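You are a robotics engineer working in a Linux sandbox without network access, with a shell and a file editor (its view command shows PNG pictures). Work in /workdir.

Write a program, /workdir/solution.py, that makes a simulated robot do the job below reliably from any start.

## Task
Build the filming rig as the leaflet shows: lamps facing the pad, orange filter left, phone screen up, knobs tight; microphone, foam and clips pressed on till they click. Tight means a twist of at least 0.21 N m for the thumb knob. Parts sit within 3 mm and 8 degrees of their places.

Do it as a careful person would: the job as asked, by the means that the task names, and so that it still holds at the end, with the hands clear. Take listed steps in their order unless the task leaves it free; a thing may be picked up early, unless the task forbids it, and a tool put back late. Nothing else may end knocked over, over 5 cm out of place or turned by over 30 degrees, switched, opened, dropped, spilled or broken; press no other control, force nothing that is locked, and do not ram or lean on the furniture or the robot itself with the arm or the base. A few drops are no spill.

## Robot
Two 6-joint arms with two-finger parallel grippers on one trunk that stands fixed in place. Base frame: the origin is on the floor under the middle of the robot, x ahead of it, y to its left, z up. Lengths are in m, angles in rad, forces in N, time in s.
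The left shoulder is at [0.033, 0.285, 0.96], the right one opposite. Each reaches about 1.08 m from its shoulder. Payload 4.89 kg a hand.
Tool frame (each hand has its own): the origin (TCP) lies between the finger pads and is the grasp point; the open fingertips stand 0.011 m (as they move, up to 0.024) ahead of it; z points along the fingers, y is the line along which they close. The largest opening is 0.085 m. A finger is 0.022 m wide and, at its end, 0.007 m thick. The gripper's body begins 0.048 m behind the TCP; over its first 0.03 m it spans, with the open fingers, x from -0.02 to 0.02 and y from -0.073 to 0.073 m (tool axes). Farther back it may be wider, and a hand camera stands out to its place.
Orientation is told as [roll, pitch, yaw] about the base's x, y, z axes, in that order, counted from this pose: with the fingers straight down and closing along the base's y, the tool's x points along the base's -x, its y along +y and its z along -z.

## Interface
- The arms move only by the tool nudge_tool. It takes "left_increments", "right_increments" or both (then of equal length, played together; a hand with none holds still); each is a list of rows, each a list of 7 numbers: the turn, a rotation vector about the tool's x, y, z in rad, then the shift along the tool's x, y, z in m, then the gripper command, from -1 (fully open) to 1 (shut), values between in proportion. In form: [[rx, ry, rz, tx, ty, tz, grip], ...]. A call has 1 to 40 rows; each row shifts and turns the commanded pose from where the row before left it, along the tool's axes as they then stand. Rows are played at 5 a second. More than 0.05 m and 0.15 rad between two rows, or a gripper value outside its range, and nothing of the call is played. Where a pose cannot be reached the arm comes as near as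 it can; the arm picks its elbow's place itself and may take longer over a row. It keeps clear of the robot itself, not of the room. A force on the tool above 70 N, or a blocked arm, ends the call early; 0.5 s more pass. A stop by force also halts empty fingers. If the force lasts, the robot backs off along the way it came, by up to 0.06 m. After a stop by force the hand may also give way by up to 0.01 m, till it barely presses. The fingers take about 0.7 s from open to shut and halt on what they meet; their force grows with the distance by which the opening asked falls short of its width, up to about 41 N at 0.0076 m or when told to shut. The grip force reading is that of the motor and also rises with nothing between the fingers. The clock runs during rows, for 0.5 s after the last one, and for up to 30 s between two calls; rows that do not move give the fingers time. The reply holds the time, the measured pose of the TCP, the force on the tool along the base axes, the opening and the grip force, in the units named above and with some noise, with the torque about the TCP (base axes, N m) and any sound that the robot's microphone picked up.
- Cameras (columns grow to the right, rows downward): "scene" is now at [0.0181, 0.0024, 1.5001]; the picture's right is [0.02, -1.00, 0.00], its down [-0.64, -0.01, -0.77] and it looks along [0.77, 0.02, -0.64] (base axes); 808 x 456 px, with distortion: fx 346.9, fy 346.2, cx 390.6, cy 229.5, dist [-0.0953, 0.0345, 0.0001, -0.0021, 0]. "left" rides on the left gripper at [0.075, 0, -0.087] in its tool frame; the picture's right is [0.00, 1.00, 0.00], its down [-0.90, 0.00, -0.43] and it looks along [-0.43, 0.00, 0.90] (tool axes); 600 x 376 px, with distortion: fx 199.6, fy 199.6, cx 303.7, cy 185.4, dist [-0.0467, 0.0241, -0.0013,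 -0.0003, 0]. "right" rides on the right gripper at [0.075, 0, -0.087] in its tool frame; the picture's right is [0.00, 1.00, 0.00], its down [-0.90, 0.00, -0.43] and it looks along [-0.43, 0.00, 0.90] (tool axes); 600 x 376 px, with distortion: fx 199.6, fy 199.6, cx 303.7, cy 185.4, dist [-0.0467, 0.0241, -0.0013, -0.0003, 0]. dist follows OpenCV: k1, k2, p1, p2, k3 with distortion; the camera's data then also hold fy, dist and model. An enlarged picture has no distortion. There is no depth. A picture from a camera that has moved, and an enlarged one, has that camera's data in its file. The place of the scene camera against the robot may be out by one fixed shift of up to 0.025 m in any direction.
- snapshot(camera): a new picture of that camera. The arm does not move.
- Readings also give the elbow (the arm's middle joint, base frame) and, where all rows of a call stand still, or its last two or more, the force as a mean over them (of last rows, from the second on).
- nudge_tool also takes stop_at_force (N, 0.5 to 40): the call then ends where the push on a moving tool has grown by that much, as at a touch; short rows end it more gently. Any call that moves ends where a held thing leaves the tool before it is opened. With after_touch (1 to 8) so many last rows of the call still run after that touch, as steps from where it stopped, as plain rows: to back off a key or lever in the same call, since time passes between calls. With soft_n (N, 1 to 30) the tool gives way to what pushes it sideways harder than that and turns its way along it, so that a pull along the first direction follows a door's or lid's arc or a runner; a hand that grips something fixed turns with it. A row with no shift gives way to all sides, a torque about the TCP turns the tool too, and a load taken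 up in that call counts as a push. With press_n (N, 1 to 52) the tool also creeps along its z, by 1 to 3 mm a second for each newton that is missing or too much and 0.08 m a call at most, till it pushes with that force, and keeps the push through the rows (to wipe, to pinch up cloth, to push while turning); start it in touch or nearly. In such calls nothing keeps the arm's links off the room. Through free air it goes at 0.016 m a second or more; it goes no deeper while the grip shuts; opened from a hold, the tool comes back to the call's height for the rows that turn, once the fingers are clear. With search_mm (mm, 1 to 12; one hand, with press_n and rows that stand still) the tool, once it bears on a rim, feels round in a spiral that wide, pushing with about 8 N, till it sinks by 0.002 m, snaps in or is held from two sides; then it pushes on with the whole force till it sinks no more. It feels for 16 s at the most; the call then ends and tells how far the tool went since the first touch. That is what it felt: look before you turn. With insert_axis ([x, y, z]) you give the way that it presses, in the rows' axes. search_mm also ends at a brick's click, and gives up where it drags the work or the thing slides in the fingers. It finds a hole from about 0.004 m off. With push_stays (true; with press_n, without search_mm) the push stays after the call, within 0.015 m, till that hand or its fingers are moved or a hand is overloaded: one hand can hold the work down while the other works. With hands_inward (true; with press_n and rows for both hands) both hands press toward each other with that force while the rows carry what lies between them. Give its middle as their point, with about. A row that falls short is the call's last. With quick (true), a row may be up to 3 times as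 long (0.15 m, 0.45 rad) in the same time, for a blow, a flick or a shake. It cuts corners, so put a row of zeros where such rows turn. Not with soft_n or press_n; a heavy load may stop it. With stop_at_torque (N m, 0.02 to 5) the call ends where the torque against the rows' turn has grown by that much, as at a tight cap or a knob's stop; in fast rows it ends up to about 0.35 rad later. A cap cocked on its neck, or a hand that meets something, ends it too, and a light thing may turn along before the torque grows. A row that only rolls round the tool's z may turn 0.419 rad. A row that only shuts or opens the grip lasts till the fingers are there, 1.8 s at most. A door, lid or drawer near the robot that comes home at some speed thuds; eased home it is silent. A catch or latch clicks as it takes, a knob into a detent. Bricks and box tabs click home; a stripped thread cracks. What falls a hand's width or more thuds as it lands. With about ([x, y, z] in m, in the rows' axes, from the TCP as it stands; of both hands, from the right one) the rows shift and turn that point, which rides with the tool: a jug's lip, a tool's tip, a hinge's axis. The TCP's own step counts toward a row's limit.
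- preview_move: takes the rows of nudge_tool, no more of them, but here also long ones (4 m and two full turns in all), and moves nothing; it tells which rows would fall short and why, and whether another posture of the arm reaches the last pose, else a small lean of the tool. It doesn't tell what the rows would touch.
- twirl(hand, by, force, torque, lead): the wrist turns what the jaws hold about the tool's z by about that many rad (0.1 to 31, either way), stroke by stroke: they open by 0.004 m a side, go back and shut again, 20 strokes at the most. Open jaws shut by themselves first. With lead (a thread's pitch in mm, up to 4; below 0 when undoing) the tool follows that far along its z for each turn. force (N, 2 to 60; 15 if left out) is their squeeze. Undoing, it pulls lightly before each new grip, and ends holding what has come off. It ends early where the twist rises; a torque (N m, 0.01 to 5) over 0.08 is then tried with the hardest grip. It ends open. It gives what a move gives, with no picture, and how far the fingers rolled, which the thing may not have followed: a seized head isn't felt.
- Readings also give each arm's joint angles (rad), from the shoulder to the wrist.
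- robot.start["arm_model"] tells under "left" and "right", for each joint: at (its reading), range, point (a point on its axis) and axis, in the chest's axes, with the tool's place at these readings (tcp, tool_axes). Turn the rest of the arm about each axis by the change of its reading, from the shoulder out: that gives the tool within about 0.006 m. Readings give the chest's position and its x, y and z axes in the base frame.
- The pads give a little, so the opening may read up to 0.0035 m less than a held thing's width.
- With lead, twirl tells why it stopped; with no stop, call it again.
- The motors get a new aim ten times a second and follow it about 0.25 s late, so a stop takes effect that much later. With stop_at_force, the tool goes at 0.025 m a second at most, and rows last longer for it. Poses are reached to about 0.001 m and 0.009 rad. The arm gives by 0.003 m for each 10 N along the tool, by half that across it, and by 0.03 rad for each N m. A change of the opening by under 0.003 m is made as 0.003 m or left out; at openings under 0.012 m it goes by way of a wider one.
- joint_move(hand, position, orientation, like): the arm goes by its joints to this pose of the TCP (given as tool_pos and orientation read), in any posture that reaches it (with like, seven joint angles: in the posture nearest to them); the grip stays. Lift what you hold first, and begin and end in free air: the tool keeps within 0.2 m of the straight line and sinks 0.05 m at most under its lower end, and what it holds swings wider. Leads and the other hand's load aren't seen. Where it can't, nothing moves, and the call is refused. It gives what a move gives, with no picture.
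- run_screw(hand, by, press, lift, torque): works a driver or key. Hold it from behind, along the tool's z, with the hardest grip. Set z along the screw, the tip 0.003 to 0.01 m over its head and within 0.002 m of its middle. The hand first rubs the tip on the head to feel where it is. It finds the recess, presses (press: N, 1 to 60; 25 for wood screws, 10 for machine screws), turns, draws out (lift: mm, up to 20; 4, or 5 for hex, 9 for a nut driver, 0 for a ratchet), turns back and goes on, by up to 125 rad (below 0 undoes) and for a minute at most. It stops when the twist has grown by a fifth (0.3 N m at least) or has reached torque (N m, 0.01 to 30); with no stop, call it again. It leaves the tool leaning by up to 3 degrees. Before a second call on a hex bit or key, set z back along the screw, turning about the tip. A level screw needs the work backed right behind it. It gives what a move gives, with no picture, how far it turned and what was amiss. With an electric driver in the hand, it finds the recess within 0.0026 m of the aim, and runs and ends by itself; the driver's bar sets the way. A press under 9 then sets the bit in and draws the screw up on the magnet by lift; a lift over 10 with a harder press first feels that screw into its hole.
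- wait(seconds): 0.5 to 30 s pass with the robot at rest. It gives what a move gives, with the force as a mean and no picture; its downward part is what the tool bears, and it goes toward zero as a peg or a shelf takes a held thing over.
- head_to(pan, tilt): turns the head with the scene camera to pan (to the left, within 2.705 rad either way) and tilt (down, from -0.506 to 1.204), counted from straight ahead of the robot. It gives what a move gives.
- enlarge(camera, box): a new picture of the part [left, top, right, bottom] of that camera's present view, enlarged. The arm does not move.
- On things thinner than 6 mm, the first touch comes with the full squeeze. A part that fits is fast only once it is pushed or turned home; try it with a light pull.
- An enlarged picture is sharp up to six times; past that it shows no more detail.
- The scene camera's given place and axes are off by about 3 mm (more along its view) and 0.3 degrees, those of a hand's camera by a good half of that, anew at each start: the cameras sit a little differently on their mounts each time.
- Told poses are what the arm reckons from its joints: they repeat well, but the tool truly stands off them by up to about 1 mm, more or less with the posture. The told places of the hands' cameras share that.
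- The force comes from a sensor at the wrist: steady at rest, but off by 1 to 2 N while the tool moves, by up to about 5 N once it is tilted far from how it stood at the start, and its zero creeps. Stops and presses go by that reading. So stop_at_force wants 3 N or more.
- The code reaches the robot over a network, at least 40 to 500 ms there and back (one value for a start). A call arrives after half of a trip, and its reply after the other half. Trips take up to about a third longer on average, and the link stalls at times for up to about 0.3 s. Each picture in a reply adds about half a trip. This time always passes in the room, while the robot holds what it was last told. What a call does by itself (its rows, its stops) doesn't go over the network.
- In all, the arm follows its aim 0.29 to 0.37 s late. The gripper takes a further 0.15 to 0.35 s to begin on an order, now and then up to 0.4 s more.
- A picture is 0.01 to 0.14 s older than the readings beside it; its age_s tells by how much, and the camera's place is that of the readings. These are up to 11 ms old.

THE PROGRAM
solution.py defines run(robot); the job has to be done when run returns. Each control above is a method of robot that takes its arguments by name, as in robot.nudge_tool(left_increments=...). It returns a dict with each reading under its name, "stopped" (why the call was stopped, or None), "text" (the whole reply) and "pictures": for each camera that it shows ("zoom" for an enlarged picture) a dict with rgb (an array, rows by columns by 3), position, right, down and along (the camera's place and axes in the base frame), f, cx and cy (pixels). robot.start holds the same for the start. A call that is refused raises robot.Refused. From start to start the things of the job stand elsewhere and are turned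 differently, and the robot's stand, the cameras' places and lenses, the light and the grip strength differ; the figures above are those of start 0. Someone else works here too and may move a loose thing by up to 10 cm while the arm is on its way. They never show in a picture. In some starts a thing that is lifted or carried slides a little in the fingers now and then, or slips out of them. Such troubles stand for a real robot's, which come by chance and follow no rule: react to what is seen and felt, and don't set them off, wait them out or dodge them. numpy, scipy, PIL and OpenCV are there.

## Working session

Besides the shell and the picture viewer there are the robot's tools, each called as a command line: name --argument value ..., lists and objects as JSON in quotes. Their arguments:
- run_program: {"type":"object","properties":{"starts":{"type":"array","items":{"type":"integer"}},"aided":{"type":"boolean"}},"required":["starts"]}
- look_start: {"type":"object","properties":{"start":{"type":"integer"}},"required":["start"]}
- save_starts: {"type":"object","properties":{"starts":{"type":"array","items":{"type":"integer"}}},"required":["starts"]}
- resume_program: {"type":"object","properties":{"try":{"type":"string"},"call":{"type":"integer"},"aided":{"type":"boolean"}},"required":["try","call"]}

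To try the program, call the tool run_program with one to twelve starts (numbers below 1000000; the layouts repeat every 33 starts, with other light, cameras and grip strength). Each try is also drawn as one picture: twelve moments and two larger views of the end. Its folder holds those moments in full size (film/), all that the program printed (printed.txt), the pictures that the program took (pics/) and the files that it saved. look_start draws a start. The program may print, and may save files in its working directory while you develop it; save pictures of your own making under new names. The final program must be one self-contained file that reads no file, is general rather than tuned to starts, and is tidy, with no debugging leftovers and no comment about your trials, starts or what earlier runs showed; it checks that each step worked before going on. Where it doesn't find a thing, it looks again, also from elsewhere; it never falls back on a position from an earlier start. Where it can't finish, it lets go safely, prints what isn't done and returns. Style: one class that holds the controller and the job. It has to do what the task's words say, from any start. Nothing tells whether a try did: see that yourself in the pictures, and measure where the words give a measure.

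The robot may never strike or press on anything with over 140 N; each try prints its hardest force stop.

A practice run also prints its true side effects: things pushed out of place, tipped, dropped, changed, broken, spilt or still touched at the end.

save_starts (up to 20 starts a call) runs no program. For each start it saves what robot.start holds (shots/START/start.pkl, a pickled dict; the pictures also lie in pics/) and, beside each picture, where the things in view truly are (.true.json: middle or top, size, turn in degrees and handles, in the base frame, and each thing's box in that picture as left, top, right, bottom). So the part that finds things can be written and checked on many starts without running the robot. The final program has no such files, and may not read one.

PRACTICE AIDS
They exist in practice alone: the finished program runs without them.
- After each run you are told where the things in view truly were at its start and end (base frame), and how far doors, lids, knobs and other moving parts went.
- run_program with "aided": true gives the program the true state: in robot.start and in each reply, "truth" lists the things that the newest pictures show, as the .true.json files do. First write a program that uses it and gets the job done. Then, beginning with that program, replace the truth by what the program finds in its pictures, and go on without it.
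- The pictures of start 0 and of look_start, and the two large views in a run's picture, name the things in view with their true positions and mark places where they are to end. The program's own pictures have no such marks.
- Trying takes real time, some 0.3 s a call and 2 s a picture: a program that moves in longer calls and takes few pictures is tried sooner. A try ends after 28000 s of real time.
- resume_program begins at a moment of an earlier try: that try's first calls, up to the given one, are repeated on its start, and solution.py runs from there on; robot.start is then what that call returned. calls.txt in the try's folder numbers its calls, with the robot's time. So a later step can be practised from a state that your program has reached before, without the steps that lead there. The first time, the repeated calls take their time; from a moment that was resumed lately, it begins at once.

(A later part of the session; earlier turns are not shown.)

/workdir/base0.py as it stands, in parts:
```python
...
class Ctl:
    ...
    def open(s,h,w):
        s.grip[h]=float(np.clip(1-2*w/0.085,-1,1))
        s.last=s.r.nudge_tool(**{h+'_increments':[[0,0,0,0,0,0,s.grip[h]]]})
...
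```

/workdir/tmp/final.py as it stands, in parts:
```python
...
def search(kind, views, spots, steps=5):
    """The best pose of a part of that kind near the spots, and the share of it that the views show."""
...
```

run_program --starts '[190,191,192,193,194,195,196,197,198,199,200,201]'

```text
start 190: the program ran to its end; ended at 2201 s after 850 calls; force stops 0; side effects: none; picture: runs/040_start190/film.png
truly, at the start (base frame, m): rig base middle [0.772, 0.063, 0.76], turned 24.0 degrees; linen stage pad middle [0.883, 0.377, 0.754], turned -89.0 degrees; shoe lamp middle [0.705, 0.293, 0.772], turned -81.0 degrees; lamp battery middle [0.625, 0.224, 0.759], turned -90.0 degrees; orange lamp filter middle [0.76, 0.362, 0.774], turned -91.0 degrees; rig upright middle [0.913, 0.274, 0.834], turned -91.0 degrees; shoe lamp middle [0.651, -0.165, 0.772], turned 54.0 degrees; lamp battery middle [0.666, -0.107, 0.767], turned 10.0 degrees; blue lamp filter middle [0.752, -0.223, 0.774], turned -94.0 degrees; rig upright middle [0.913, -0.149, 0.834], turned -94.0 degrees; phone bridge middle [0.742, 0.435, 0.76], turned -3.0 degrees; phone middle [0.73, -0.326, 0.76], turned -4.0 degrees; microphone middle [0.889, -0.337, 0.792], turned -94.0 degrees; foam windshield middle [0.889, -0.108, 0.765], turned -100.0 degrees; thumb knob middle [0.763, 0.282, 0.757], turned -91.0 degrees; phone clip middle [0.833, 0.28, 0.757], turned -1.0 degrees
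truly, at the end (base frame, m): rig base middle [0.772, 0.063, 0.76], turned 24.0 degrees; linen stage pad middle [0.776, 0.054, 0.756], turned -156.0 degrees; shoe lamp middle [0.869, 0.052, 0.774], turned -156.0 degrees; lamp battery middle [0.875, 0.056, 0.794], turned 24.0 degrees; orange lamp filter middle [0.726, -0.012, 0.788], turned -156.0 degrees; rig upright middle [0.86, 0.136, 0.836], turned -67.0 degrees; shoe lamp middle [0.715, -0.017, 0.774], turned 24.0 degrees; lamp battery middle [0.71, -0.02, 0.794], turned 24.0 degrees; blue lamp filter middle [0.858, 0.048, 0.788], turned 24.0 degrees; rig upright middle [0.66, 0.046, 0.836], turned -156.0 degrees; phone bridge middle [0.76, 0.09, 0.907], turned 25.0 degrees; phone middle [0.76, 0.091, 0.913], turned 25.0 degrees; microphone middle [0.796, 0.144, 0.794], turned -26.0 degrees; foam windshield middle [0.796, 0.144, 0.837], turned 0.0 degrees; thumb knob middle [0.86, 0.136, 0.917], turned 69.0 degrees; phone clip middle [0.797, 0.107, 0.913], turned -156.0 degrees
The rig is built.

start 191: the program ran to its end; ended at 2574 s after 1053 calls; force stops 0; side effects: none; picture: runs/040_start191/film.png
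truly, at the start (base frame, m): rig base middle [0.911, 0.163, 0.76], turned -86.0 degrees; linen stage pad middle [0.968, 0.467, 0.754], turned -88.0 degrees; shoe lamp middle [0.753, 0.417, 0.772], turned 49.0 degrees; lamp battery middle [0.787, 0.29, 0.745], turned 5.0 degrees; orange lamp filter middle [0.845, 0.45, 0.774], turned -90.0 degrees; rig upright middle [1.0, 0.365, 0.834], turned -90.0 degrees; shoe lamp middle [0.782, -0.08, 0.772], turned -141.0 degrees; lamp battery middle [0.693, -0.173, 0.745], turned -5.0 degrees; blue lamp filter middle [0.845, -0.13, 0.774], turned -90.0 degrees; rig upright middle [1.0, -0.045, 0.834], turned -90.0 degrees; phone bridge middle [0.948, 0.578, 0.754], turned -34.0 degrees; phone middle [0.83, -0.235, 0.76], turned 0.0 degrees; microphone middle [0.99, -0.235, 0.792], turned -90.0 degrees; foam windshield middle [0.952, -0.324, 0.755], turned -11.0 degrees; thumb knob middle [0.865, 0.396, 0.757], turned 111.0 degrees; phone clip middle [0.951, 0.399, 0.757], turned -91.0 degrees
truly, at the end (base frame, m): rig base middle [0.91, 0.163, 0.76], turned -86.0 degrees; linen stage pad middle [0.9, 0.162, 0.756], turned -86.0 degrees; shoe lamp middle [0.855, 0.244, 0.774], turned -86.0 degrees; lamp battery middle [0.855, 0.251, 0.794], turned -86.0 degrees; orange lamp filter middle [0.856, 0.232, 0.788], turned 94.0 degrees; rig upright middle [0.933, 0.274, 0.836], turned -87.0 degrees; shoe lamp middle [0.867, 0.074, 0.774], turned 94.0 degrees; lamp battery middle [0.868, 0.068, 0.794], turned -87.0 degrees; blue lamp filter middle [0.866, 0.087, 0.788], turned -86.0 degrees; rig upright middle [0.948, 0.055, 0.836], turned -87.0 degrees; phone bridge middle [0.94, 0.165, 0.906], turned 94.0 degrees; phone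 middle [0.94, 0.165, 0.912], turned -86.0 degrees; microphone middle [0.978, 0.112, 0.794], turned -30.0 degrees; foam windshield middle [0.978, 0.112, 0.837], turned 145.0 degrees; thumb knob middle [0.933, 0.274, 0.917], turned -36.0 degrees; phone clip middle [0.937, 0.205, 0.913], turned -86.0 degrees
The rig is built.

start 192: the program ran to its end; ended at 2507 s after 873 calls; force stops 0; side effects: none; picture: runs/040_start192/film.png
truly, at the start (base frame, m): rig base middle [0.798, 0.066, 0.76], turned -93.0 degrees; linen stage pad middle [0.868, 0.367, 0.754], turned -88.0 degrees; shoe lamp middle [0.644, 0.25, 0.772], turned -16.0 degrees; lamp battery middle [0.861, 0.297, 0.767], turned 158.0 degrees; orange lamp filter middle [0.745, 0.35, 0.774], turned -90.0 degrees; rig upright middle [0.9, 0.265, 0.834], turned -90.0 degrees; shoe lamp middle [0.654, -0.175, 0.772], turned -174.0 degrees; lamp battery middle [0.63, -0.363, 0.767], turned -23.0 degrees; blue lamp filter middle [0.745, -0.23, 0.774], turned -90.0 degrees; rig upright middle [0.9, -0.145, 0.834], turned -90.0 degrees; phone bridge middle [0.825, 0.468, 0.761], turned 163.0 degrees; phone middle [0.73, -0.335, 0.76], turned 0.0 degrees; microphone middle [0.89, -0.335, 0.792], turned -90.0 degrees; foam windshield middle [0.87, -0.376, 0.765], turned 68.0 degrees; thumb knob middle [0.765, 0.283, 0.757], turned 34.0 degrees; phone clip middle [0.82, 0.269, 0.757], turned 0.0 degrees
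truly, at the end (base frame, m): rig base middle [0.798, 0.066, 0.76], turned -93.0 degrees; linen stage pad middle [0.789, 0.066, 0.756], turned -93.0 degrees; shoe lamp middle [0.754, 0.153, 0.774], turned -93.0 degrees; lamp battery middle [0.754, 0.159, 0.794], turned 87.0 degrees; orange lamp filter middle [0.753, 0.141, 0.788], turned 87.0 degrees; rig upright middle [0.835, 0.174, 0.836], turned -95.0 degrees; shoe lamp middle [0.744, -0.016, 0.774], turned 86.0 degrees; lamp battery middle [0.744, -0.022, 0.794], turned 86.0 degrees; blue lamp filter middle [0.745, -0.004, 0.788], turned -94.0 degrees; rig upright middle [0.822, -0.046, 0.836], turned -5.0 degrees; phone bridge middle [0.828, 0.064, 0.906], turned -93.0 degrees; phone middle [0.828, 0.064, 0.912], turned -93.0 degrees; microphone middle [0.859, 0.007, 0.794], turned 177.0 degrees; foam windshield middle [0.859, 0.007, 0.837], turned -36.0 degrees; thumb knob middle [0.835, 0.174, 0.917], turned 1.0 degrees; phone clip middle [0.83, 0.104, 0.913], turned 87.0 degrees
The rig is built.

start 193: the program ran to its end; ended at 2430 s after 852 calls; force stops 0; side effects: none; picture: runs/040_start193/film.png
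truly, at the start (base frame, m): rig base middle [0.8, 0.07, 0.76], turned 17.0 degrees; linen stage pad middle [0.868, 0.367, 0.754], turned -88.0 degrees; shoe lamp middle [0.684, 0.298, 0.772], turned 26.0 degrees; lamp battery middle [0.598, 0.308, 0.745], turned 12.0 degrees; orange lamp filter middle [0.745, 0.35, 0.774], turned -90.0 degrees; rig upright middle [0.9, 0.265, 0.834], turned -90.0 degrees; shoe lamp middle [0.694, -0.157, 0.772], turned -122.0 degrees; lamp battery middle [0.864, -0.202, 0.767], turned 77.0 degrees; blue lamp filter middle [0.755, -0.244, 0.774], turned -84.0 degrees; rig upright middle [0.901, -0.145, 0.834], turned -84.0 degrees; phone bridge middle [0.78, 0.464, 0.764], turned 0.0 degrees; phone middle [0.75, -0.35, 0.76], turned 6.0 degrees; microphone middle [0.91, -0.335, 0.792], turned -84.0 degrees; foam windshield middle [0.892, -0.262, 0.765], turned 30.0 degrees; thumb knob middle [0.752, 0.232, 0.757], turned -87.0 degrees; phone clip middle [0.821, 0.299, 0.757], turned 66.0 degrees
truly, at the end (base frame, m): rig base middle [0.8, 0.07, 0.76], turned 17.0 degrees; linen stage pad middle [0.802, 0.061, 0.756], turned -163.0 degrees; shoe lamp middle [0.895, 0.047, 0.774], turned -163.0 degrees; lamp battery middle [0.901, 0.049, 0.794], turned 17.0 degrees; orange lamp filter middle [0.745, 0.002, 0.788], turned -163.0 degrees; rig upright middle [0.897, 0.131, 0.836], turned -75.0 degrees; shoe lamp middle [0.733, -0.002, 0.774], turned 17.0 degrees; lamp battery middle [0.727, -0.003, 0.794], turned 18.0 degrees; blue lamp filter middle [0.883, 0.044, 0.788], turned 17.0 degrees; rig upright middle [0.686, 0.067, 0.836], turned 16.0 degrees; phone bridge middle [0.791, 0.099, 0.906], turned 17.0 degrees; phone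 middle [0.791, 0.099, 0.912], turned 17.0 degrees; microphone middle [0.834, 0.147, 0.794], turned -164.0 degrees; foam windshield middle [0.834, 0.147, 0.837], turned 165.0 degrees; thumb knob middle [0.896, 0.131, 0.917], turned 75.0 degrees; phone clip middle [0.83, 0.111, 0.913], turned -163.0 degrees
The rig is built.

start 194: the program ran to its end; ended at 1930 s after 784 calls; force stops 0; side effects: none; picture: runs/040_start194/film.png
truly, at the start (base frame, m): rig base middle [0.777, 0.043, 0.76], turned 4.0 degrees; linen stage pad middle [0.867, 0.374, 0.754], turned -84.0 degrees; shoe lamp middle [0.668, 0.291, 0.772], turned -64.0 degrees; lamp battery middle [0.661, 0.391, 0.767], turned -175.0 degrees; orange lamp filter middle [0.746, 0.347, 0.774], turned -85.0 degrees; rig upright middle [0.907, 0.275, 0.834], turned -85.0 degrees; shoe lamp middle [0.661, -0.199, 0.772], turned -90.0 degrees; lamp battery middle [0.692, -0.28, 0.767], turned -130.0 degrees; blue lamp filter middle [0.751, -0.242, 0.774], turned -87.0 degrees; rig upright middle [0.901, -0.149, 0.834], turned -87.0 degrees; phone bridge middle [0.854, 0.457, 0.761], turned -15.0 degrees; phone middle [0.741, -0.348, 0.76], turned 3.0 degrees; microphone middle [0.901, -0.339, 0.792], turned -87.0 degrees; foam windshield middle [0.916, -0.454, 0.757], turned -128.0 degrees; thumb knob middle [0.738, 0.296, 0.757], turned 117.0 degrees; phone clip middle [0.798, 0.239, 0.757], turned 113.0 degrees
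truly, at the end (base frame, m): rig base middle [0.777, 0.043, 0.76], turned 4.0 degrees; linen stage pad middle [0.778, 0.033, 0.756], turned -177.0 degrees; shoe lamp middle [0.865, -0.001, 0.774], turned -177.0 degrees; lamp battery middle [0.872, -0.001, 0.794], turned 3.0 degrees; orange lamp filter middle [0.708, -0.011, 0.788], turned -177.0 degrees; rig upright middle [0.885, 0.08, 0.836], turned -88.0 degrees; shoe lamp middle [0.696, -0.011, 0.774], turned 3.0 degrees; lamp battery middle [0.69, -0.012, 0.794], turned -177.0 degrees; blue lamp filter middle [0.854, -0.002, 0.788], turned 3.0 degrees; rig upright middle [0.666, 0.067, 0.836], turned -178.0 degrees; phone bridge middle [0.775, 0.074, 0.906], turned -176.0 degrees; phone middle [0.775, 0.074, 0.912], turned 4.0 degrees; microphone middle [0.828, 0.111, 0.794], turned 42.0 degrees; foam windshield middle [0.828, 0.111, 0.837], turned 147.0 degrees; thumb knob middle [0.666, 0.066, 0.917], turned -150.0 degrees; phone clip middle [0.815, 0.076, 0.913], turned 4.0 degrees
The rig is built.

start 195: the program ran to its end; ended at 1812 s after 761 calls; force stops 0; side effects: none; picture: runs/040_start195/film.png
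truly, at the start (base frame, m): rig base middle [0.759, -0.001, 0.76], turned 13.0 degrees; linen stage pad middle [0.883, 0.32, 0.754], turned -83.0 degrees; shoe lamp middle [0.699, 0.221, 0.772], turned 109.0 degrees; lamp battery middle [0.615, 0.176, 0.759], turned 45.0 degrees; orange lamp filter middle [0.762, 0.292, 0.774], turned -85.0 degrees; rig upright middle [0.924, 0.222, 0.834], turned -85.0 degrees; shoe lamp middle [0.717, -0.258, 0.772], turned 65.0 degrees; lamp battery middle [0.906, -0.135, 0.745], turned 51.0 degrees; blue lamp filter middle [0.761, -0.294, 0.774], turned -87.0 degrees; rig upright middle [0.912, -0.202, 0.834], turned -87.0 degrees; phone bridge middle [0.936, 0.402, 0.759], turned -7.0 degrees; phone middle [0.75, -0.4, 0.76], turned 3.0 degrees; microphone middle [0.91, -0.392, 0.792], turned -87.0 degrees; foam windshield middle [0.741, -0.193, 0.765], turned 53.0 degrees; thumb knob middle [0.781, 0.233, 0.757], turned 70.0 degrees; phone clip middle [0.615, 0.307, 0.748], turned -6.0 degrees
truly, at the end (base frame, m): rig base middle [0.759, -0.001, 0.76], turned 13.0 degrees; linen stage pad middle [0.761, -0.011, 0.756], turned -167.0 degrees; shoe lamp middle [0.853, -0.03, 0.774], turned -167.0 degrees; lamp battery middle [0.681, -0.071, 0.794], turned 14.0 degrees; orange lamp filter middle [0.698, -0.066, 0.788], turned -167.0 degrees; rig upright middle [0.859, 0.054, 0.836], turned -168.0 degrees; shoe lamp middle [0.687, -0.069, 0.774], turned 13.0 degrees; lamp battery middle [0.858, -0.028, 0.794], turned 13.0 degrees; blue lamp filter middle [0.841, -0.032, 0.788], turned -167.0 degrees; rig upright middle [0.644, 0.003, 0.836], turned -167.0 degrees; phone bridge middle [0.751, 0.029, 0.906], turned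 13.0 degrees; phone middle [0.751, 0.029, 0.912], turned 13.0 degrees; microphone middle [0.797, 0.074, 0.794], turned -71.0 degrees; foam windshield middle [0.797, 0.074, 0.837], turned 47.0 degrees; thumb knob middle [0.859, 0.054, 0.917], turned -123.0 degrees; phone clip middle [0.712, 0.02, 0.913], turned 13.0 degrees
The rig is built.

start 196: the program ran to its end; ended at 2178 s after 886 calls; force stops 0; side effects: none; picture: runs/040_start196/film.png
truly, at the start (base frame, m): rig base middle [0.856, 0.186, 0.76], turned -175.0 degrees; linen stage pad middle [0.917, 0.49, 0.754], turned -83.0 degrees; shoe lamp middle [0.715, 0.334, 0.772], turned 174.0 degrees; lamp battery middle [0.652, 0.424, 0.745], turned -79.0 degrees; orange lamp filter middle [0.796, 0.461, 0.774], turned -85.0 degrees; rig upright middle [0.958, 0.391, 0.834], turned -85.0 degrees; shoe lamp middle [0.734, -0.081, 0.772], turned -158.0 degrees; lamp battery middle [0.806, -0.281, 0.767], turned 90.0 degrees; blue lamp filter middle [0.795, -0.13, 0.774], turned -90.0 degrees; rig upright middle [0.95, -0.045, 0.834], turned -90.0 degrees; phone bridge middle [0.786, 0.577, 0.76], turned -21.0 degrees; phone middle [0.78, -0.235, 0.76], turned 0.0 degrees; microphone middle [0.94, -0.235, 0.792], turned -90.0 degrees; foam windshield middle [0.66, -0.134, 0.761], turned -55.0 degrees; thumb knob middle [0.795, 0.396, 0.757], turned -141.0 degrees; phone clip middle [0.889, 0.33, 0.748], turned 87.0 degrees
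truly, at the end (base frame, m): rig base middle [0.857, 0.186, 0.76], turned -175.0 degrees; linen stage pad middle [0.855, 0.196, 0.756], turned 5.0 degrees; shoe lamp middle [0.937, 0.243, 0.774], turned -175.0 degrees; lamp battery middle [0.943, 0.244, 0.794], turned -175.0 degrees; orange lamp filter middle [0.925, 0.243, 0.788], turned -175.0 degrees; rig upright middle [0.969, 0.166, 0.836], turned -86.0 degrees; shoe lamp middle [0.768, 0.229, 0.774], turned 5.0 degrees; lamp battery middle [0.761, 0.228, 0.794], turned 5.0 degrees; blue lamp filter middle [0.78, 0.23, 0.788], turned -175.0 degrees; rig upright middle [0.749, 0.147, 0.836], turned 4.0 degrees; phone bridge middle [0.859, 0.157, 0.906], turned 5.0 degrees; phone middle [0.859, 0.157, 0.912], turned 5.0 degrees; microphone middle [0.807, 0.118, 0.794], turned -75.0 degrees; foam windshield middle [0.807, 0.118, 0.837], turned -116.0 degrees; thumb knob middle [0.749, 0.147, 0.917], turned 108.0 degrees; phone clip middle [0.899, 0.16, 0.913], turned 5.0 degrees
The rig is built.

start 197: the program ran to its end; ended at 1843 s after 803 calls; force stops 0; side effects: none; picture: runs/040_start197/film.png
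truly, at the start (base frame, m): rig base middle [0.832, 0.036, 0.76], turned -1.0 degrees; linen stage pad middle [0.931, 0.317, 0.754], turned -85.0 degrees; shoe lamp middle [0.693, 0.231, 0.772], turned 139.0 degrees; lamp battery middle [0.669, 0.182, 0.759], turned -129.0 degrees; orange lamp filter middle [0.809, 0.295, 0.774], turned -87.0 degrees; rig upright middle [0.967, 0.217, 0.834], turned -87.0 degrees; shoe lamp middle [0.669, -0.236, 0.764], turned 84.0 degrees; lamp battery middle [0.974, -0.433, 0.767], turned 18.0 degrees; blue lamp filter middle [0.806, -0.295, 0.774], turned -87.0 degrees; rig upright middle [0.956, -0.202, 0.834], turned -87.0 degrees; phone bridge middle [0.773, 0.401, 0.754], turned 174.0 degrees; phone middle [0.796, -0.401, 0.76], turned 3.0 degrees; microphone middle [0.956, -0.393, 0.792], turned -87.0 degrees; foam windshield middle [0.922, -0.165, 0.765], turned -171.0 degrees; thumb knob middle [0.843, 0.202, 0.757], turned 62.0 degrees; phone clip middle [0.793, 0.243, 0.757], turned -2.0 degrees
truly, at the end (base frame, m): rig base middle [0.832, 0.036, 0.76], turned -1.0 degrees; linen stage pad middle [0.832, 0.026, 0.756], turned 178.0 degrees; shoe lamp middle [0.746, -0.012, 0.774], turned -1.0 degrees; lamp battery middle [0.74, -0.012, 0.794], turned 179.0 degrees; orange lamp filter middle [0.758, -0.012, 0.788], turned 178.0 degrees; rig upright middle [0.943, 0.063, 0.836], turned -93.0 degrees; shoe lamp middle [0.915, -0.016, 0.774], turned 178.0 degrees; lamp battery middle [0.921, -0.016, 0.794], turned -2.0 degrees; blue lamp filter middle [0.903, -0.015, 0.788], turned 178.0 degrees; rig upright middle [0.723, 0.068, 0.836], turned -92.0 degrees; phone bridge middle [0.833, 0.066, 0.906], turned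 179.0 degrees; phone middle [0.834, 0.066, 0.912], turned -1.0 degrees; microphone middle [0.889, 0.099, 0.794], turned -101.0 degrees; foam windshield middle [0.889, 0.099, 0.837], turned -128.0 degrees; thumb knob middle [0.943, 0.063, 0.917], turned -142.0 degrees; phone clip middle [0.793, 0.067, 0.913], turned -1.0 degrees
The rig is built.

start 198: the program ran to its end; ended at 2416 s after 926 calls; force stops 0; side effects: none; picture: runs/040_start198/film.png
truly, at the start (base frame, m): rig base middle [0.824, 0.054, 0.76], turned -90.0 degrees; linen stage pad middle [0.934, 0.349, 0.754], turned -3.0 degrees; shoe lamp middle [0.675, 0.228, 0.772], turned 144.0 degrees; lamp battery middle [0.69, 0.316, 0.767], turned 59.0 degrees; orange lamp filter middle [0.795, 0.348, 0.774], turned -91.0 degrees; rig upright middle [0.949, 0.261, 0.834], turned -91.0 degrees; shoe lamp middle [0.722, -0.174, 0.772], turned 73.0 degrees; lamp battery middle [0.844, -0.424, 0.745], turned 82.0 degrees; blue lamp filter middle [0.795, -0.23, 0.774], turned -90.0 degrees; rig upright middle [0.95, -0.145, 0.834], turned -90.0 degrees; phone bridge middle [0.831, 0.462, 0.764], turned -1.0 degrees; phone middle [0.78, -0.335, 0.76], turned 0.0 degrees; microphone middle [0.94, -0.335, 0.792], turned -90.0 degrees; foam windshield middle [0.94, -0.245, 0.765], turned -90.0 degrees; thumb knob middle [0.748, 0.266, 0.757], turned -173.0 degrees; phone clip middle [0.811, 0.206, 0.752], turned 79.0 degrees
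truly, at the end (base frame, m): rig base middle [0.824, 0.054, 0.76], turned -90.0 degrees; linen stage pad middle [0.815, 0.054, 0.756], turned 89.0 degrees; shoe lamp middle [0.775, 0.139, 0.774], turned -90.0 degrees; lamp battery middle [0.776, 0.145, 0.794], turned 90.0 degrees; orange lamp filter middle [0.775, 0.127, 0.788], turned 90.0 degrees; rig upright middle [0.855, 0.164, 0.836], turned 178.0 degrees; shoe lamp middle [0.774, -0.03, 0.774], turned 89.0 degrees; lamp battery middle [0.774, -0.037, 0.794], turned 89.0 degrees; blue lamp filter middle [0.774, -0.019, 0.788], turned -91.0 degrees; rig upright middle [0.854, -0.056, 0.836], turned -2.0 degrees; phone bridge middle [0.854, 0.055, 0.906], turned -90.0 degrees; phone middle [0.854, 0.054, 0.912], turned 90.0 degrees; microphone middle [0.888, -0.001, 0.794], turned 171.0 degrees; foam windshield middle [0.888, -0.001, 0.837], turned 44.0 degrees; thumb knob middle [0.855, 0.164, 0.917], turned -19.0 degrees; phone clip middle [0.854, 0.095, 0.913], turned 90.0 degrees
The rig is built.

start 199: the program ran to its end; ended at 2133 s after 895 calls; force stops 0; side effects: none; picture: runs/040_start199/film.png
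truly, at the start (base frame, m): rig base middle [0.86, 0.01, 0.76], turned -90.0 degrees; linen stage pad middle [0.932, 0.346, 0.754], turned -95.0 degrees; shoe lamp middle [0.686, 0.244, 0.772], turned -103.0 degrees; lamp battery middle [0.67, 0.372, 0.75], turned 173.0 degrees; orange lamp filter middle [0.808, 0.344, 0.774], turned -97.0 degrees; rig upright middle [0.952, 0.241, 0.834], turned -97.0 degrees; shoe lamp middle [0.748, -0.184, 0.772], turned -137.0 degrees; lamp battery middle [0.7, -0.291, 0.767], turned 5.0 degrees; blue lamp filter middle [0.796, -0.271, 0.774], turned -92.0 degrees; rig upright middle [0.954, -0.192, 0.834], turned -92.0 degrees; phone bridge middle [0.98, 0.414, 0.76], turned -4.0 degrees; phone middle [0.777, -0.375, 0.76], turned -2.0 degrees; microphone middle [0.937, -0.381, 0.792], turned -92.0 degrees; foam windshield middle [0.933, -0.248, 0.765], turned -37.0 degrees; thumb knob middle [0.823, 0.239, 0.757], turned -88.0 degrees; phone clip middle [0.754, 0.248, 0.753], turned -14.0 degrees
truly, at the end (base frame, m): rig base middle [0.86, 0.01, 0.76], turned -90.0 degrees; linen stage pad middle [0.85, 0.009, 0.756], turned -90.0 degrees; shoe lamp middle [0.81, 0.094, 0.774], turned -90.0 degrees; lamp battery middle [0.811, 0.101, 0.794], turned 90.0 degrees; orange lamp filter middle [0.811, 0.082, 0.788], turned 90.0 degrees; rig upright middle [0.89, 0.12, 0.836], turned 178.0 degrees; shoe lamp middle [0.81, -0.075, 0.774], turned 90.0 degrees; lamp battery middle [0.81, -0.081, 0.794], turned 90.0 degrees; blue lamp filter middle [0.81, -0.063, 0.788], turned -90.0 degrees; rig upright middle [0.89, -0.1, 0.836], turned -1.0 degrees; phone bridge middle [0.889, 0.009, 0.906], turned -90.0 degrees; phone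 middle [0.89, 0.009, 0.912], turned 90.0 degrees; microphone middle [0.924, -0.045, 0.794], turned 23.0 degrees; foam windshield middle [0.924, -0.045, 0.837], turned -108.0 degrees; thumb knob middle [0.89, 0.12, 0.917], turned -78.0 degrees; phone clip middle [0.889, 0.049, 0.913], turned 90.0 degrees
The rig is built.

start 200: the program ran to its end; ended at 2144 s after 817 calls; force stops 0; side effects: none; picture: runs/040_start200/film.png
truly, at the start (base frame, m): rig base middle [0.763, 0.069, 0.76], turned -89.0 degrees; linen stage pad middle [0.877, 0.378, 0.754], turned -89.0 degrees; shoe lamp middle [0.663, 0.308, 0.772], turned -12.0 degrees; lamp battery middle [0.619, 0.402, 0.759], turned -123.0 degrees; orange lamp filter middle [0.753, 0.363, 0.774], turned -91.0 degrees; rig upright middle [0.907, 0.276, 0.834], turned -91.0 degrees; shoe lamp middle [0.679, -0.188, 0.772], turned -7.0 degrees; lamp battery middle [0.887, -0.278, 0.767], turned -111.0 degrees; blue lamp filter middle [0.745, -0.23, 0.774], turned -90.0 degrees; rig upright middle [0.9, -0.145, 0.834], turned -90.0 degrees; phone bridge middle [0.79, 0.477, 0.764], turned -1.0 degrees; phone middle [0.73, -0.335, 0.76], turned 0.0 degrees; microphone middle [0.89, -0.335, 0.792], turned -90.0 degrees; foam windshield middle [0.797, -0.437, 0.755], turned -131.0 degrees; thumb knob middle [0.829, 0.287, 0.757], turned 62.0 degrees; phone clip middle [0.926, 0.232, 0.753], turned -90.0 degrees
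truly, at the end (base frame, m): rig base middle [0.763, 0.07, 0.76], turned -89.0 degrees; linen stage pad middle [0.753, 0.07, 0.756], turned -89.0 degrees; shoe lamp middle [0.713, 0.154, 0.774], turned -89.0 degrees; lamp battery middle [0.713, 0.16, 0.794], turned -90.0 degrees; orange lamp filter middle [0.713, 0.141, 0.788], turned 91.0 degrees; rig upright middle [0.792, 0.18, 0.836], turned -91.0 degrees; shoe lamp middle [0.715, -0.016, 0.774], turned 91.0 degrees; lamp battery middle [0.715, -0.022, 0.794], turned -89.0 degrees; blue lamp filter middle [0.715, -0.005, 0.788], turned -89.0 degrees; rig upright middle [0.795, -0.04, 0.836], turned -90.0 degrees; phone bridge middle [0.793, 0.07, 0.906], turned -89.0 degrees; phone middle [0.793, 0.069, 0.912], turned 91.0 degrees; microphone middle [0.828, 0.015, 0.794], turned -179.0 degrees; foam windshield middle [0.828, 0.015, 0.837], turned -154.0 degrees; thumb knob middle [0.792, 0.18, 0.917], turned 22.0 degrees; phone clip middle [0.792, 0.11, 0.913], turned 91.0 degrees
The rig is built.

start 201: the program ran to its end; ended at 2124 s after 888 calls; force stops 0; side effects: none; picture: runs/040_start201/film.png
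truly, at the start (base frame, m): rig base middle [0.752, 0.018, 0.76], turned -12.0 degrees; linen stage pad middle [0.891, 0.298, 0.754], turned -87.0 degrees; shoe lamp middle [0.652, 0.191, 0.772], turned 136.0 degrees; lamp battery middle [0.614, 0.328, 0.745], turned -132.0 degrees; orange lamp filter middle [0.769, 0.279, 0.774], turned -89.0 degrees; rig upright middle [0.925, 0.197, 0.834], turned -89.0 degrees; shoe lamp middle [0.636, -0.18, 0.772], turned 136.0 degrees; lamp battery middle [0.668, -0.445, 0.759], turned 99.0 degrees; blue lamp filter middle [0.745, -0.28, 0.774], turned -90.0 degrees; rig upright middle [0.9, -0.195, 0.834], turned -90.0 degrees; phone bridge middle [0.764, 0.389, 0.761], turned -174.0 degrees; phone middle [0.73, -0.385, 0.76], turned 0.0 degrees; microphone middle [0.89, -0.385, 0.792], turned -90.0 degrees; foam windshield middle [0.895, -0.334, 0.765], turned 180.0 degrees; thumb knob middle [0.768, 0.165, 0.757], turned -10.0 degrees; phone clip middle [0.845, 0.2, 0.757], turned 1.0 degrees
truly, at the end (base frame, m): rig base middle [0.752, 0.018, 0.76], turned -12.0 degrees; linen stage pad middle [0.751, 0.008, 0.756], turned 169.0 degrees; shoe lamp middle [0.659, -0.014, 0.774], turned -12.0 degrees; lamp battery middle [0.653, -0.013, 0.794], turned 168.0 degrees; orange lamp filter middle [0.671, -0.016, 0.788], turned 168.0 degrees; rig upright middle [0.866, 0.025, 0.836], turned -103.0 degrees; shoe lamp middle [0.826, -0.048, 0.774], turned 168.0 degrees; lamp battery middle [0.832, -0.049, 0.794], turned 168.0 degrees; blue lamp filter middle [0.814, -0.045, 0.788], turned -12.0 degrees; rig upright middle [0.651, 0.07, 0.836], turned 167.0 degrees; phone bridge middle [0.758, 0.048, 0.906], turned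 168.0 degrees; phone middle [0.759, 0.049, 0.912], turned 169.0 degrees; microphone middle [0.819, 0.07, 0.794], turned -111.0 degrees; foam windshield middle [0.819, 0.07, 0.837], turned 132.0 degrees; thumb knob middle [0.651, 0.07, 0.917], turned -167.0 degrees; phone clip middle [0.797, 0.04, 0.913], turned -11.0 degrees
The rig is built.
```

View /workdir/runs/040_start190/film.png

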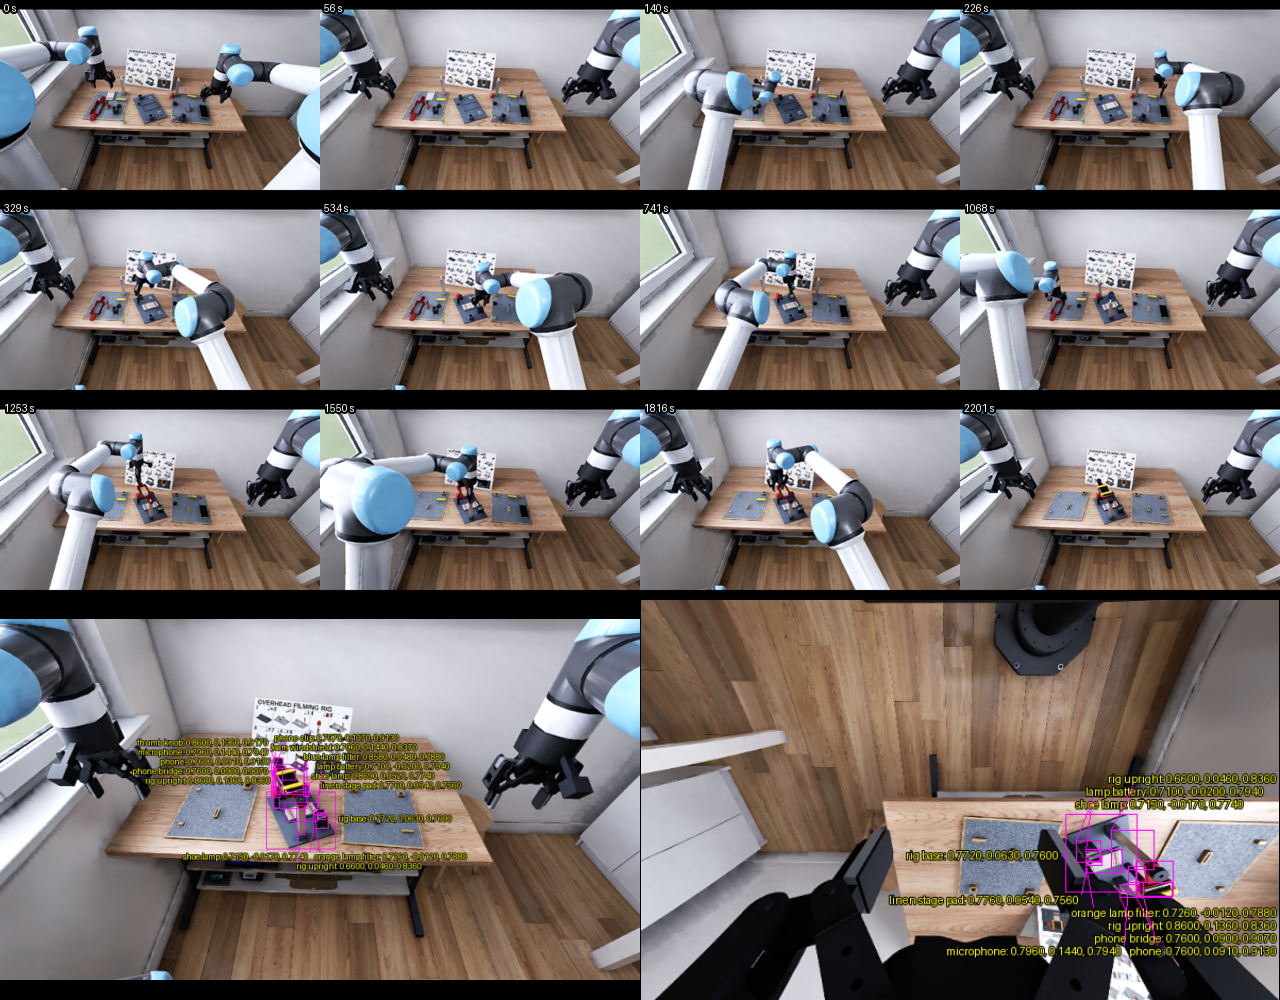

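```bash
cd /workdir; ls runs/040_start190 runs/040_start190/pics | head -20; ls runs/040_start190/pics | tail -12; cat zooms.py
```

```text
runs/040_start190:
calls.txt
film
film.png
pics
printed.txt
solution.py

runs/040_start190/pics:
000_left.json
000_left.png
000_right.json
000_right.png
000_scene.json
000_scene.png
004_zoom.json
004_zoom.png
005_zoom.json
005_zoom.png
008_zoom.json
899_zoom.json
899_zoom.png
902_zoom.json
902_zoom.png
904_zoom.json
904_zoom.png
906_zoom.json
906_zoom.png
908_zoom.json
908_zoom.png
910_zoom.json
910_zoom.png
"""zooms.py run from to [cols scale]: montage of a try's enlarged pictures between two calls"""
import glob,sys,cv2,numpy as np
run,a,b=sys.argv[1],int(sys.argv[2]),int(sys.argv[3]); cols=int(sys.argv[4]) if len(sys.argv)>4 else 6; sc=float(sys.argv[5]) if len(sys.argv)>5 else .45
fs=sorted(glob.glob(f'/workdir/runs/{run}/pics/*zoom.png'),key=lambda f:int(f.split('/')[-1].split('_')[0]))
cs=[l.split() for l in open(f'/workdir/runs/{run}/calls.txt') if 'enlarge' in l]
ims=[]
for f,c in zip(fs,cs):
    if a<=int(c[0])<=b:
        im=cv2.resize(cv2.imread(f),(int(600*sc),int(376*sc)),interpolation=cv2.INTER_AREA); t='%s @%s'%(c[0],c[1])
        cv2.putText(im,t,(3,14),0,.5,(0,0,0),3); cv2.putText(im,t,(3,14),0,.5,(0,255,255)); ims.append(im)
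ims+=[0*ims[0]]*(-len(ims)%cols)
cv2.imwrite('/workdir/tmp/m.png',np.vstack([np.hstack(ims[i:i+cols]) for i in range(0,len(ims),cols)]))
```

```bash
cd /workdir && export OMP_NUM_THREADS=1 PYTHONPATH=.:$PYTHONPATH; sed -n '/    def check_rig/,/    def inspect/p' src/m_class.py; python zooms.py 040_start190 832 850 3 0.7
```

```text
    def check_rig(self):
        """Takes a close look at the base and what is built on it. Parts that have left their places count as loose again."""
        base, shape, first = self.things[0], self.rig_shape(), self.steps[0][0]
        point = place(base.pose, shape.middle)
        views = self.look_around(self.nearest_hand(point), point, 0.14, 0.23 + shape.high[2], 2, 0.3)
        T, support = refine(shape, base.pose, views, ON_TABLE)
        log("base", support, moved(base.pose, T, base.shape), lying(T, base.shape)); show("base", views, [(shape, T)])  #D
        if support < 0.5:
            raise self.trouble("the base can't be found")
        self.relocate(base, T)
        self.base, first.part, first.fast = base, base, True
        for spot in [spot for step in self.steps[1:] for spot in step if spot.part]:
            borne = all(under.part for under in [spot.host] + spot.posts)
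            if not (borne and self.confirm(spot.part, spot, views, leeway(spot.part) + 2 * MM)):
                spot.part.host, spot.part.hint = None, spot.part.pose[:3, 3].copy()
                spot.part, spot.fast = None, False
            elif self.slid_out(spot):
                spot.fast = False

    def others(self, thing):
        """The things around this one, as they may hide it."""
        return [(other.shape, other.pose) for other in self.obstacles(thing)]

    def look_around(self, hand, point, radius, distance, count, lean=0.45, thing=None):
        """Pictures of a place, or of the thing there, from several sides, which change with each mishap."""
        outward = unit((point - SHOULDER * [1, SIDE[hand.name], 1]) * [1, 1, 0])
        sights = [rot(lean * np.cross(rot(way * Z) @ outward, Z)) @ -Z
                  for way in np.linspace(-1.3, 1.3, count) + 0.9 * self.mishaps]
        views = [view for sight in sights for view in self.look(hand, point, radius, distance, sight, thing)]
        if not views:
            raise self.trouble("the cameras can't get a view of it")
        return views

    def nearest_hand(self, point):
        return self.hands["left" if point[1] > 0 else "right"]

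    def inspect(self, thing):
```

View /workdir/tmp/m.png

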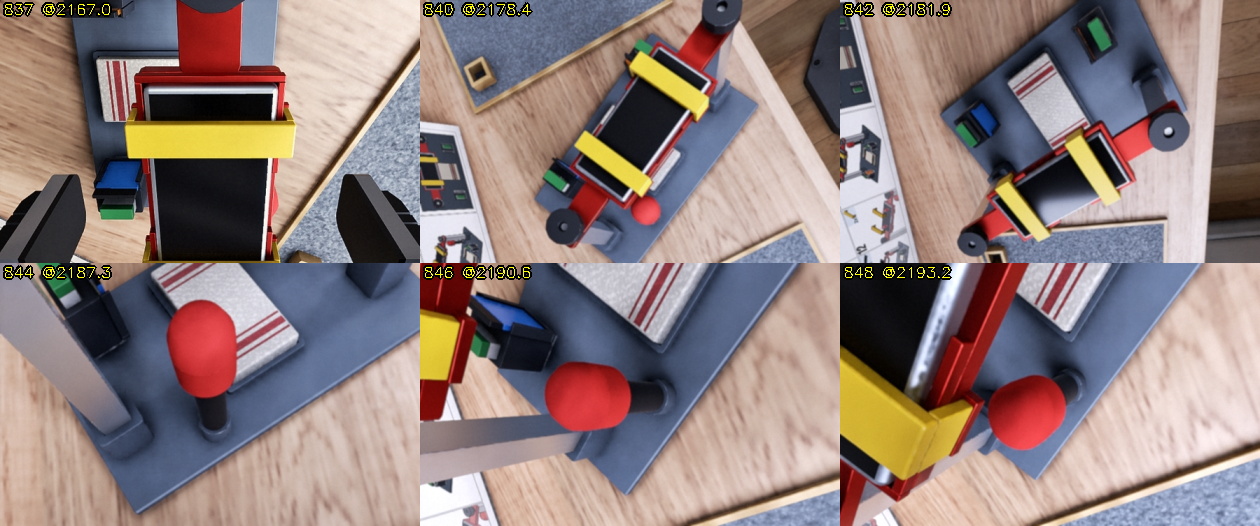

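```bash
cd /workdir && export OMP_NUM_THREADS=1 PYTHONPATH=.:$PYTHONPATH; cat > tmp/t11.py <<'E'
import re,sys,glob,numpy as np
rows=[]
for run in sys.argv[1:]:
  for f in sorted(glob.glob(f'/workdir/logs/{run}_*.log')):
    L=open(f).read().split('\n'); out=[]; last=None; tw=None
    for l in L:
        if re.search(r'\d stroke \w+ \d+',l) and 'done' not in l:
            if last: out.append(last)
            last=None
        m=re.search(r'stroke done .*\[(.*?)\]',l)
        if m: tw=float(m[1].split()[-1])
        m=re.search(r'borne (\S+) turned (\S+)',l)
        if m: last=(float(m[2]),tw,float(m[1]))
    if last: out.append(last)
    rows+=out
    print(f[-16:-4],' '.join('%.1f/%.2f/%.2f'%o for o in out))
r=np.array(rows); print(len(r),r.min(0),r.max(0))
E
python tmp/t11.py 036 037 038 039; cat plain.py; cat runs/040_start190/pics/910_zoom.json
```

```text
036_start157 38.2/0.37/0.38 38.4/0.44/0.46
036_start159 38.3/0.32/0.33 38.3/0.31/0.33
036_start160 38.2/0.32/0.28 38.0/0.33/0.33
036_start161 38.2/0.32/0.35 38.3/0.35/0.34
036_start162 38.5/0.33/0.33 38.1/0.34/0.32
036_start169 38.4/0.35/0.34 38.2/0.31/0.31
036_start170 38.5/0.31/0.32 38.6/0.43/0.43
036_start176 38.5/0.33/0.35 38.5/0.33/0.35
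037_start165 38.2/0.35/0.33 38.1/0.33/0.34
037_start166 38.4/0.36/0.35 38.3/0.36/0.33
037_start167 38.3/0.34/0.34 38.4/0.35/0.34
037_start168 38.2/0.36/0.37 38.6/0.38/0.36
037_start171 38.7/0.46/0.45 38.2/0.32/0.30
037_start172 38.3/0.35/0.35 38.4/0.40/0.32
037_start173 38.2/0.34/0.33 38.3/0.35/0.36
037_start174 38.5/0.35/0.36 38.5/0.44/0.44
038_start175 38.2/0.37/0.36 38.3/0.32/0.33
038_start177 38.2/0.35/0.35 38.1/0.33/0.27
038_start178 38.3/0.33/0.32 38.5/0.34/0.35
038_start179 38.4/0.35/0.37 38.4/0.32/0.34
038_start180 38.5/0.33/0.33 38.4/0.31/0.29
038_start181 38.1/0.38/0.35 38.5/0.32/0.33
038_start182 38.2/0.31/0.30 38.5/0.32/0.32
038_start183 38.2/0.33/0.31 38.3/0.39/0.42
039_start158 38.4/0.35/0.32 38.0/0.37/0.33
039_start180 38.2/0.32/0.31 38.9/0.36/0.36
039_start184 38.6/0.35/0.34 38.5/0.36/0.37
039_start185 38.2/0.33/0.32 38.3/0.36/0.35
039_start186 38.2/0.36/0.36 38.3/0.38/0.41
039_start187 38.2/0.34/0.36 38.4/0.33/0.33
039_start188 38.4/0.35/0.33 38.1/0.35/0.30
039_start189 38.5/0.34/0.32 38.5/0.31/0.31
64 [38.02  0.31  0.27] [38.89  0.46  0.46]
"""views of a try without dev logs"""
from dev import *
class Plain:
    def __init__(s,run):
        s.d=f'/workdir/runs/{run}/'
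        fs=sorted(glob.glob(s.d+'pics/*zoom.png'),key=lambda f:int(f.split('/')[-1].split('_')[0]))
        cs=[int(l.split()[0]) for l in open(s.d+'calls.txt') if 'enlarge' in l]
        s.files=dict(zip(cs,fs)); s.models=fixture_shapes(); s.shapes=part_shapes()
        s.told=pose((0.075,0,-0.087),Rotation.from_matrix(np.array([[0,1,0],[-.903,0,-.4296],[-.4296,0,.903]]).T).as_matrix()); s.mount={}
    def pic(s,c):
        p=json.load(open(s.files[c][:-3]+'json')); p['rgb']=cv2.imread(s.files[c])[...,::-1].copy(); return p
    def calibrate(s,hand,c):
        p=s.pic(c); v=make_view(p,told_pose(p)); tool=told_pose(p)@inv(s.told)
        T,sup=refine(s.models['fingertips'],tool,[v],[.0025]*3+[.004]*3); s.mount[hand]=inv(T)@v.pose; return sup
    def view(s,hand,c,gap=None,load=None):
        p=s.pic(c); tool=told_pose(p)@inv(s.told); bl=[]
        if gap is not None: bl=[(s.models["finger"], tool @ pose((0, side * gap / 2, tip_reach(gap)), rot(Z * np.pi * (side < 0)))) for side in (-1, 1)] + [(s.models["palm"], tool)]
        if load: bl.append((load[0],tool@load[1]))
        v=make_view(p,tool@s.mount[hand],bl); v.tool=tool; return v
{"position": [0.7334, 0.1456, 0.9703], "right": [-0.8117, 0.4986, -0.3043], "down": [0.3354, 0.8243, 0.4561], "along": [0.4783, 0.2681, -0.8363], "f": 448.0, "cx": 299.5, "cy": 338.8, "age_s": 0.046}
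```

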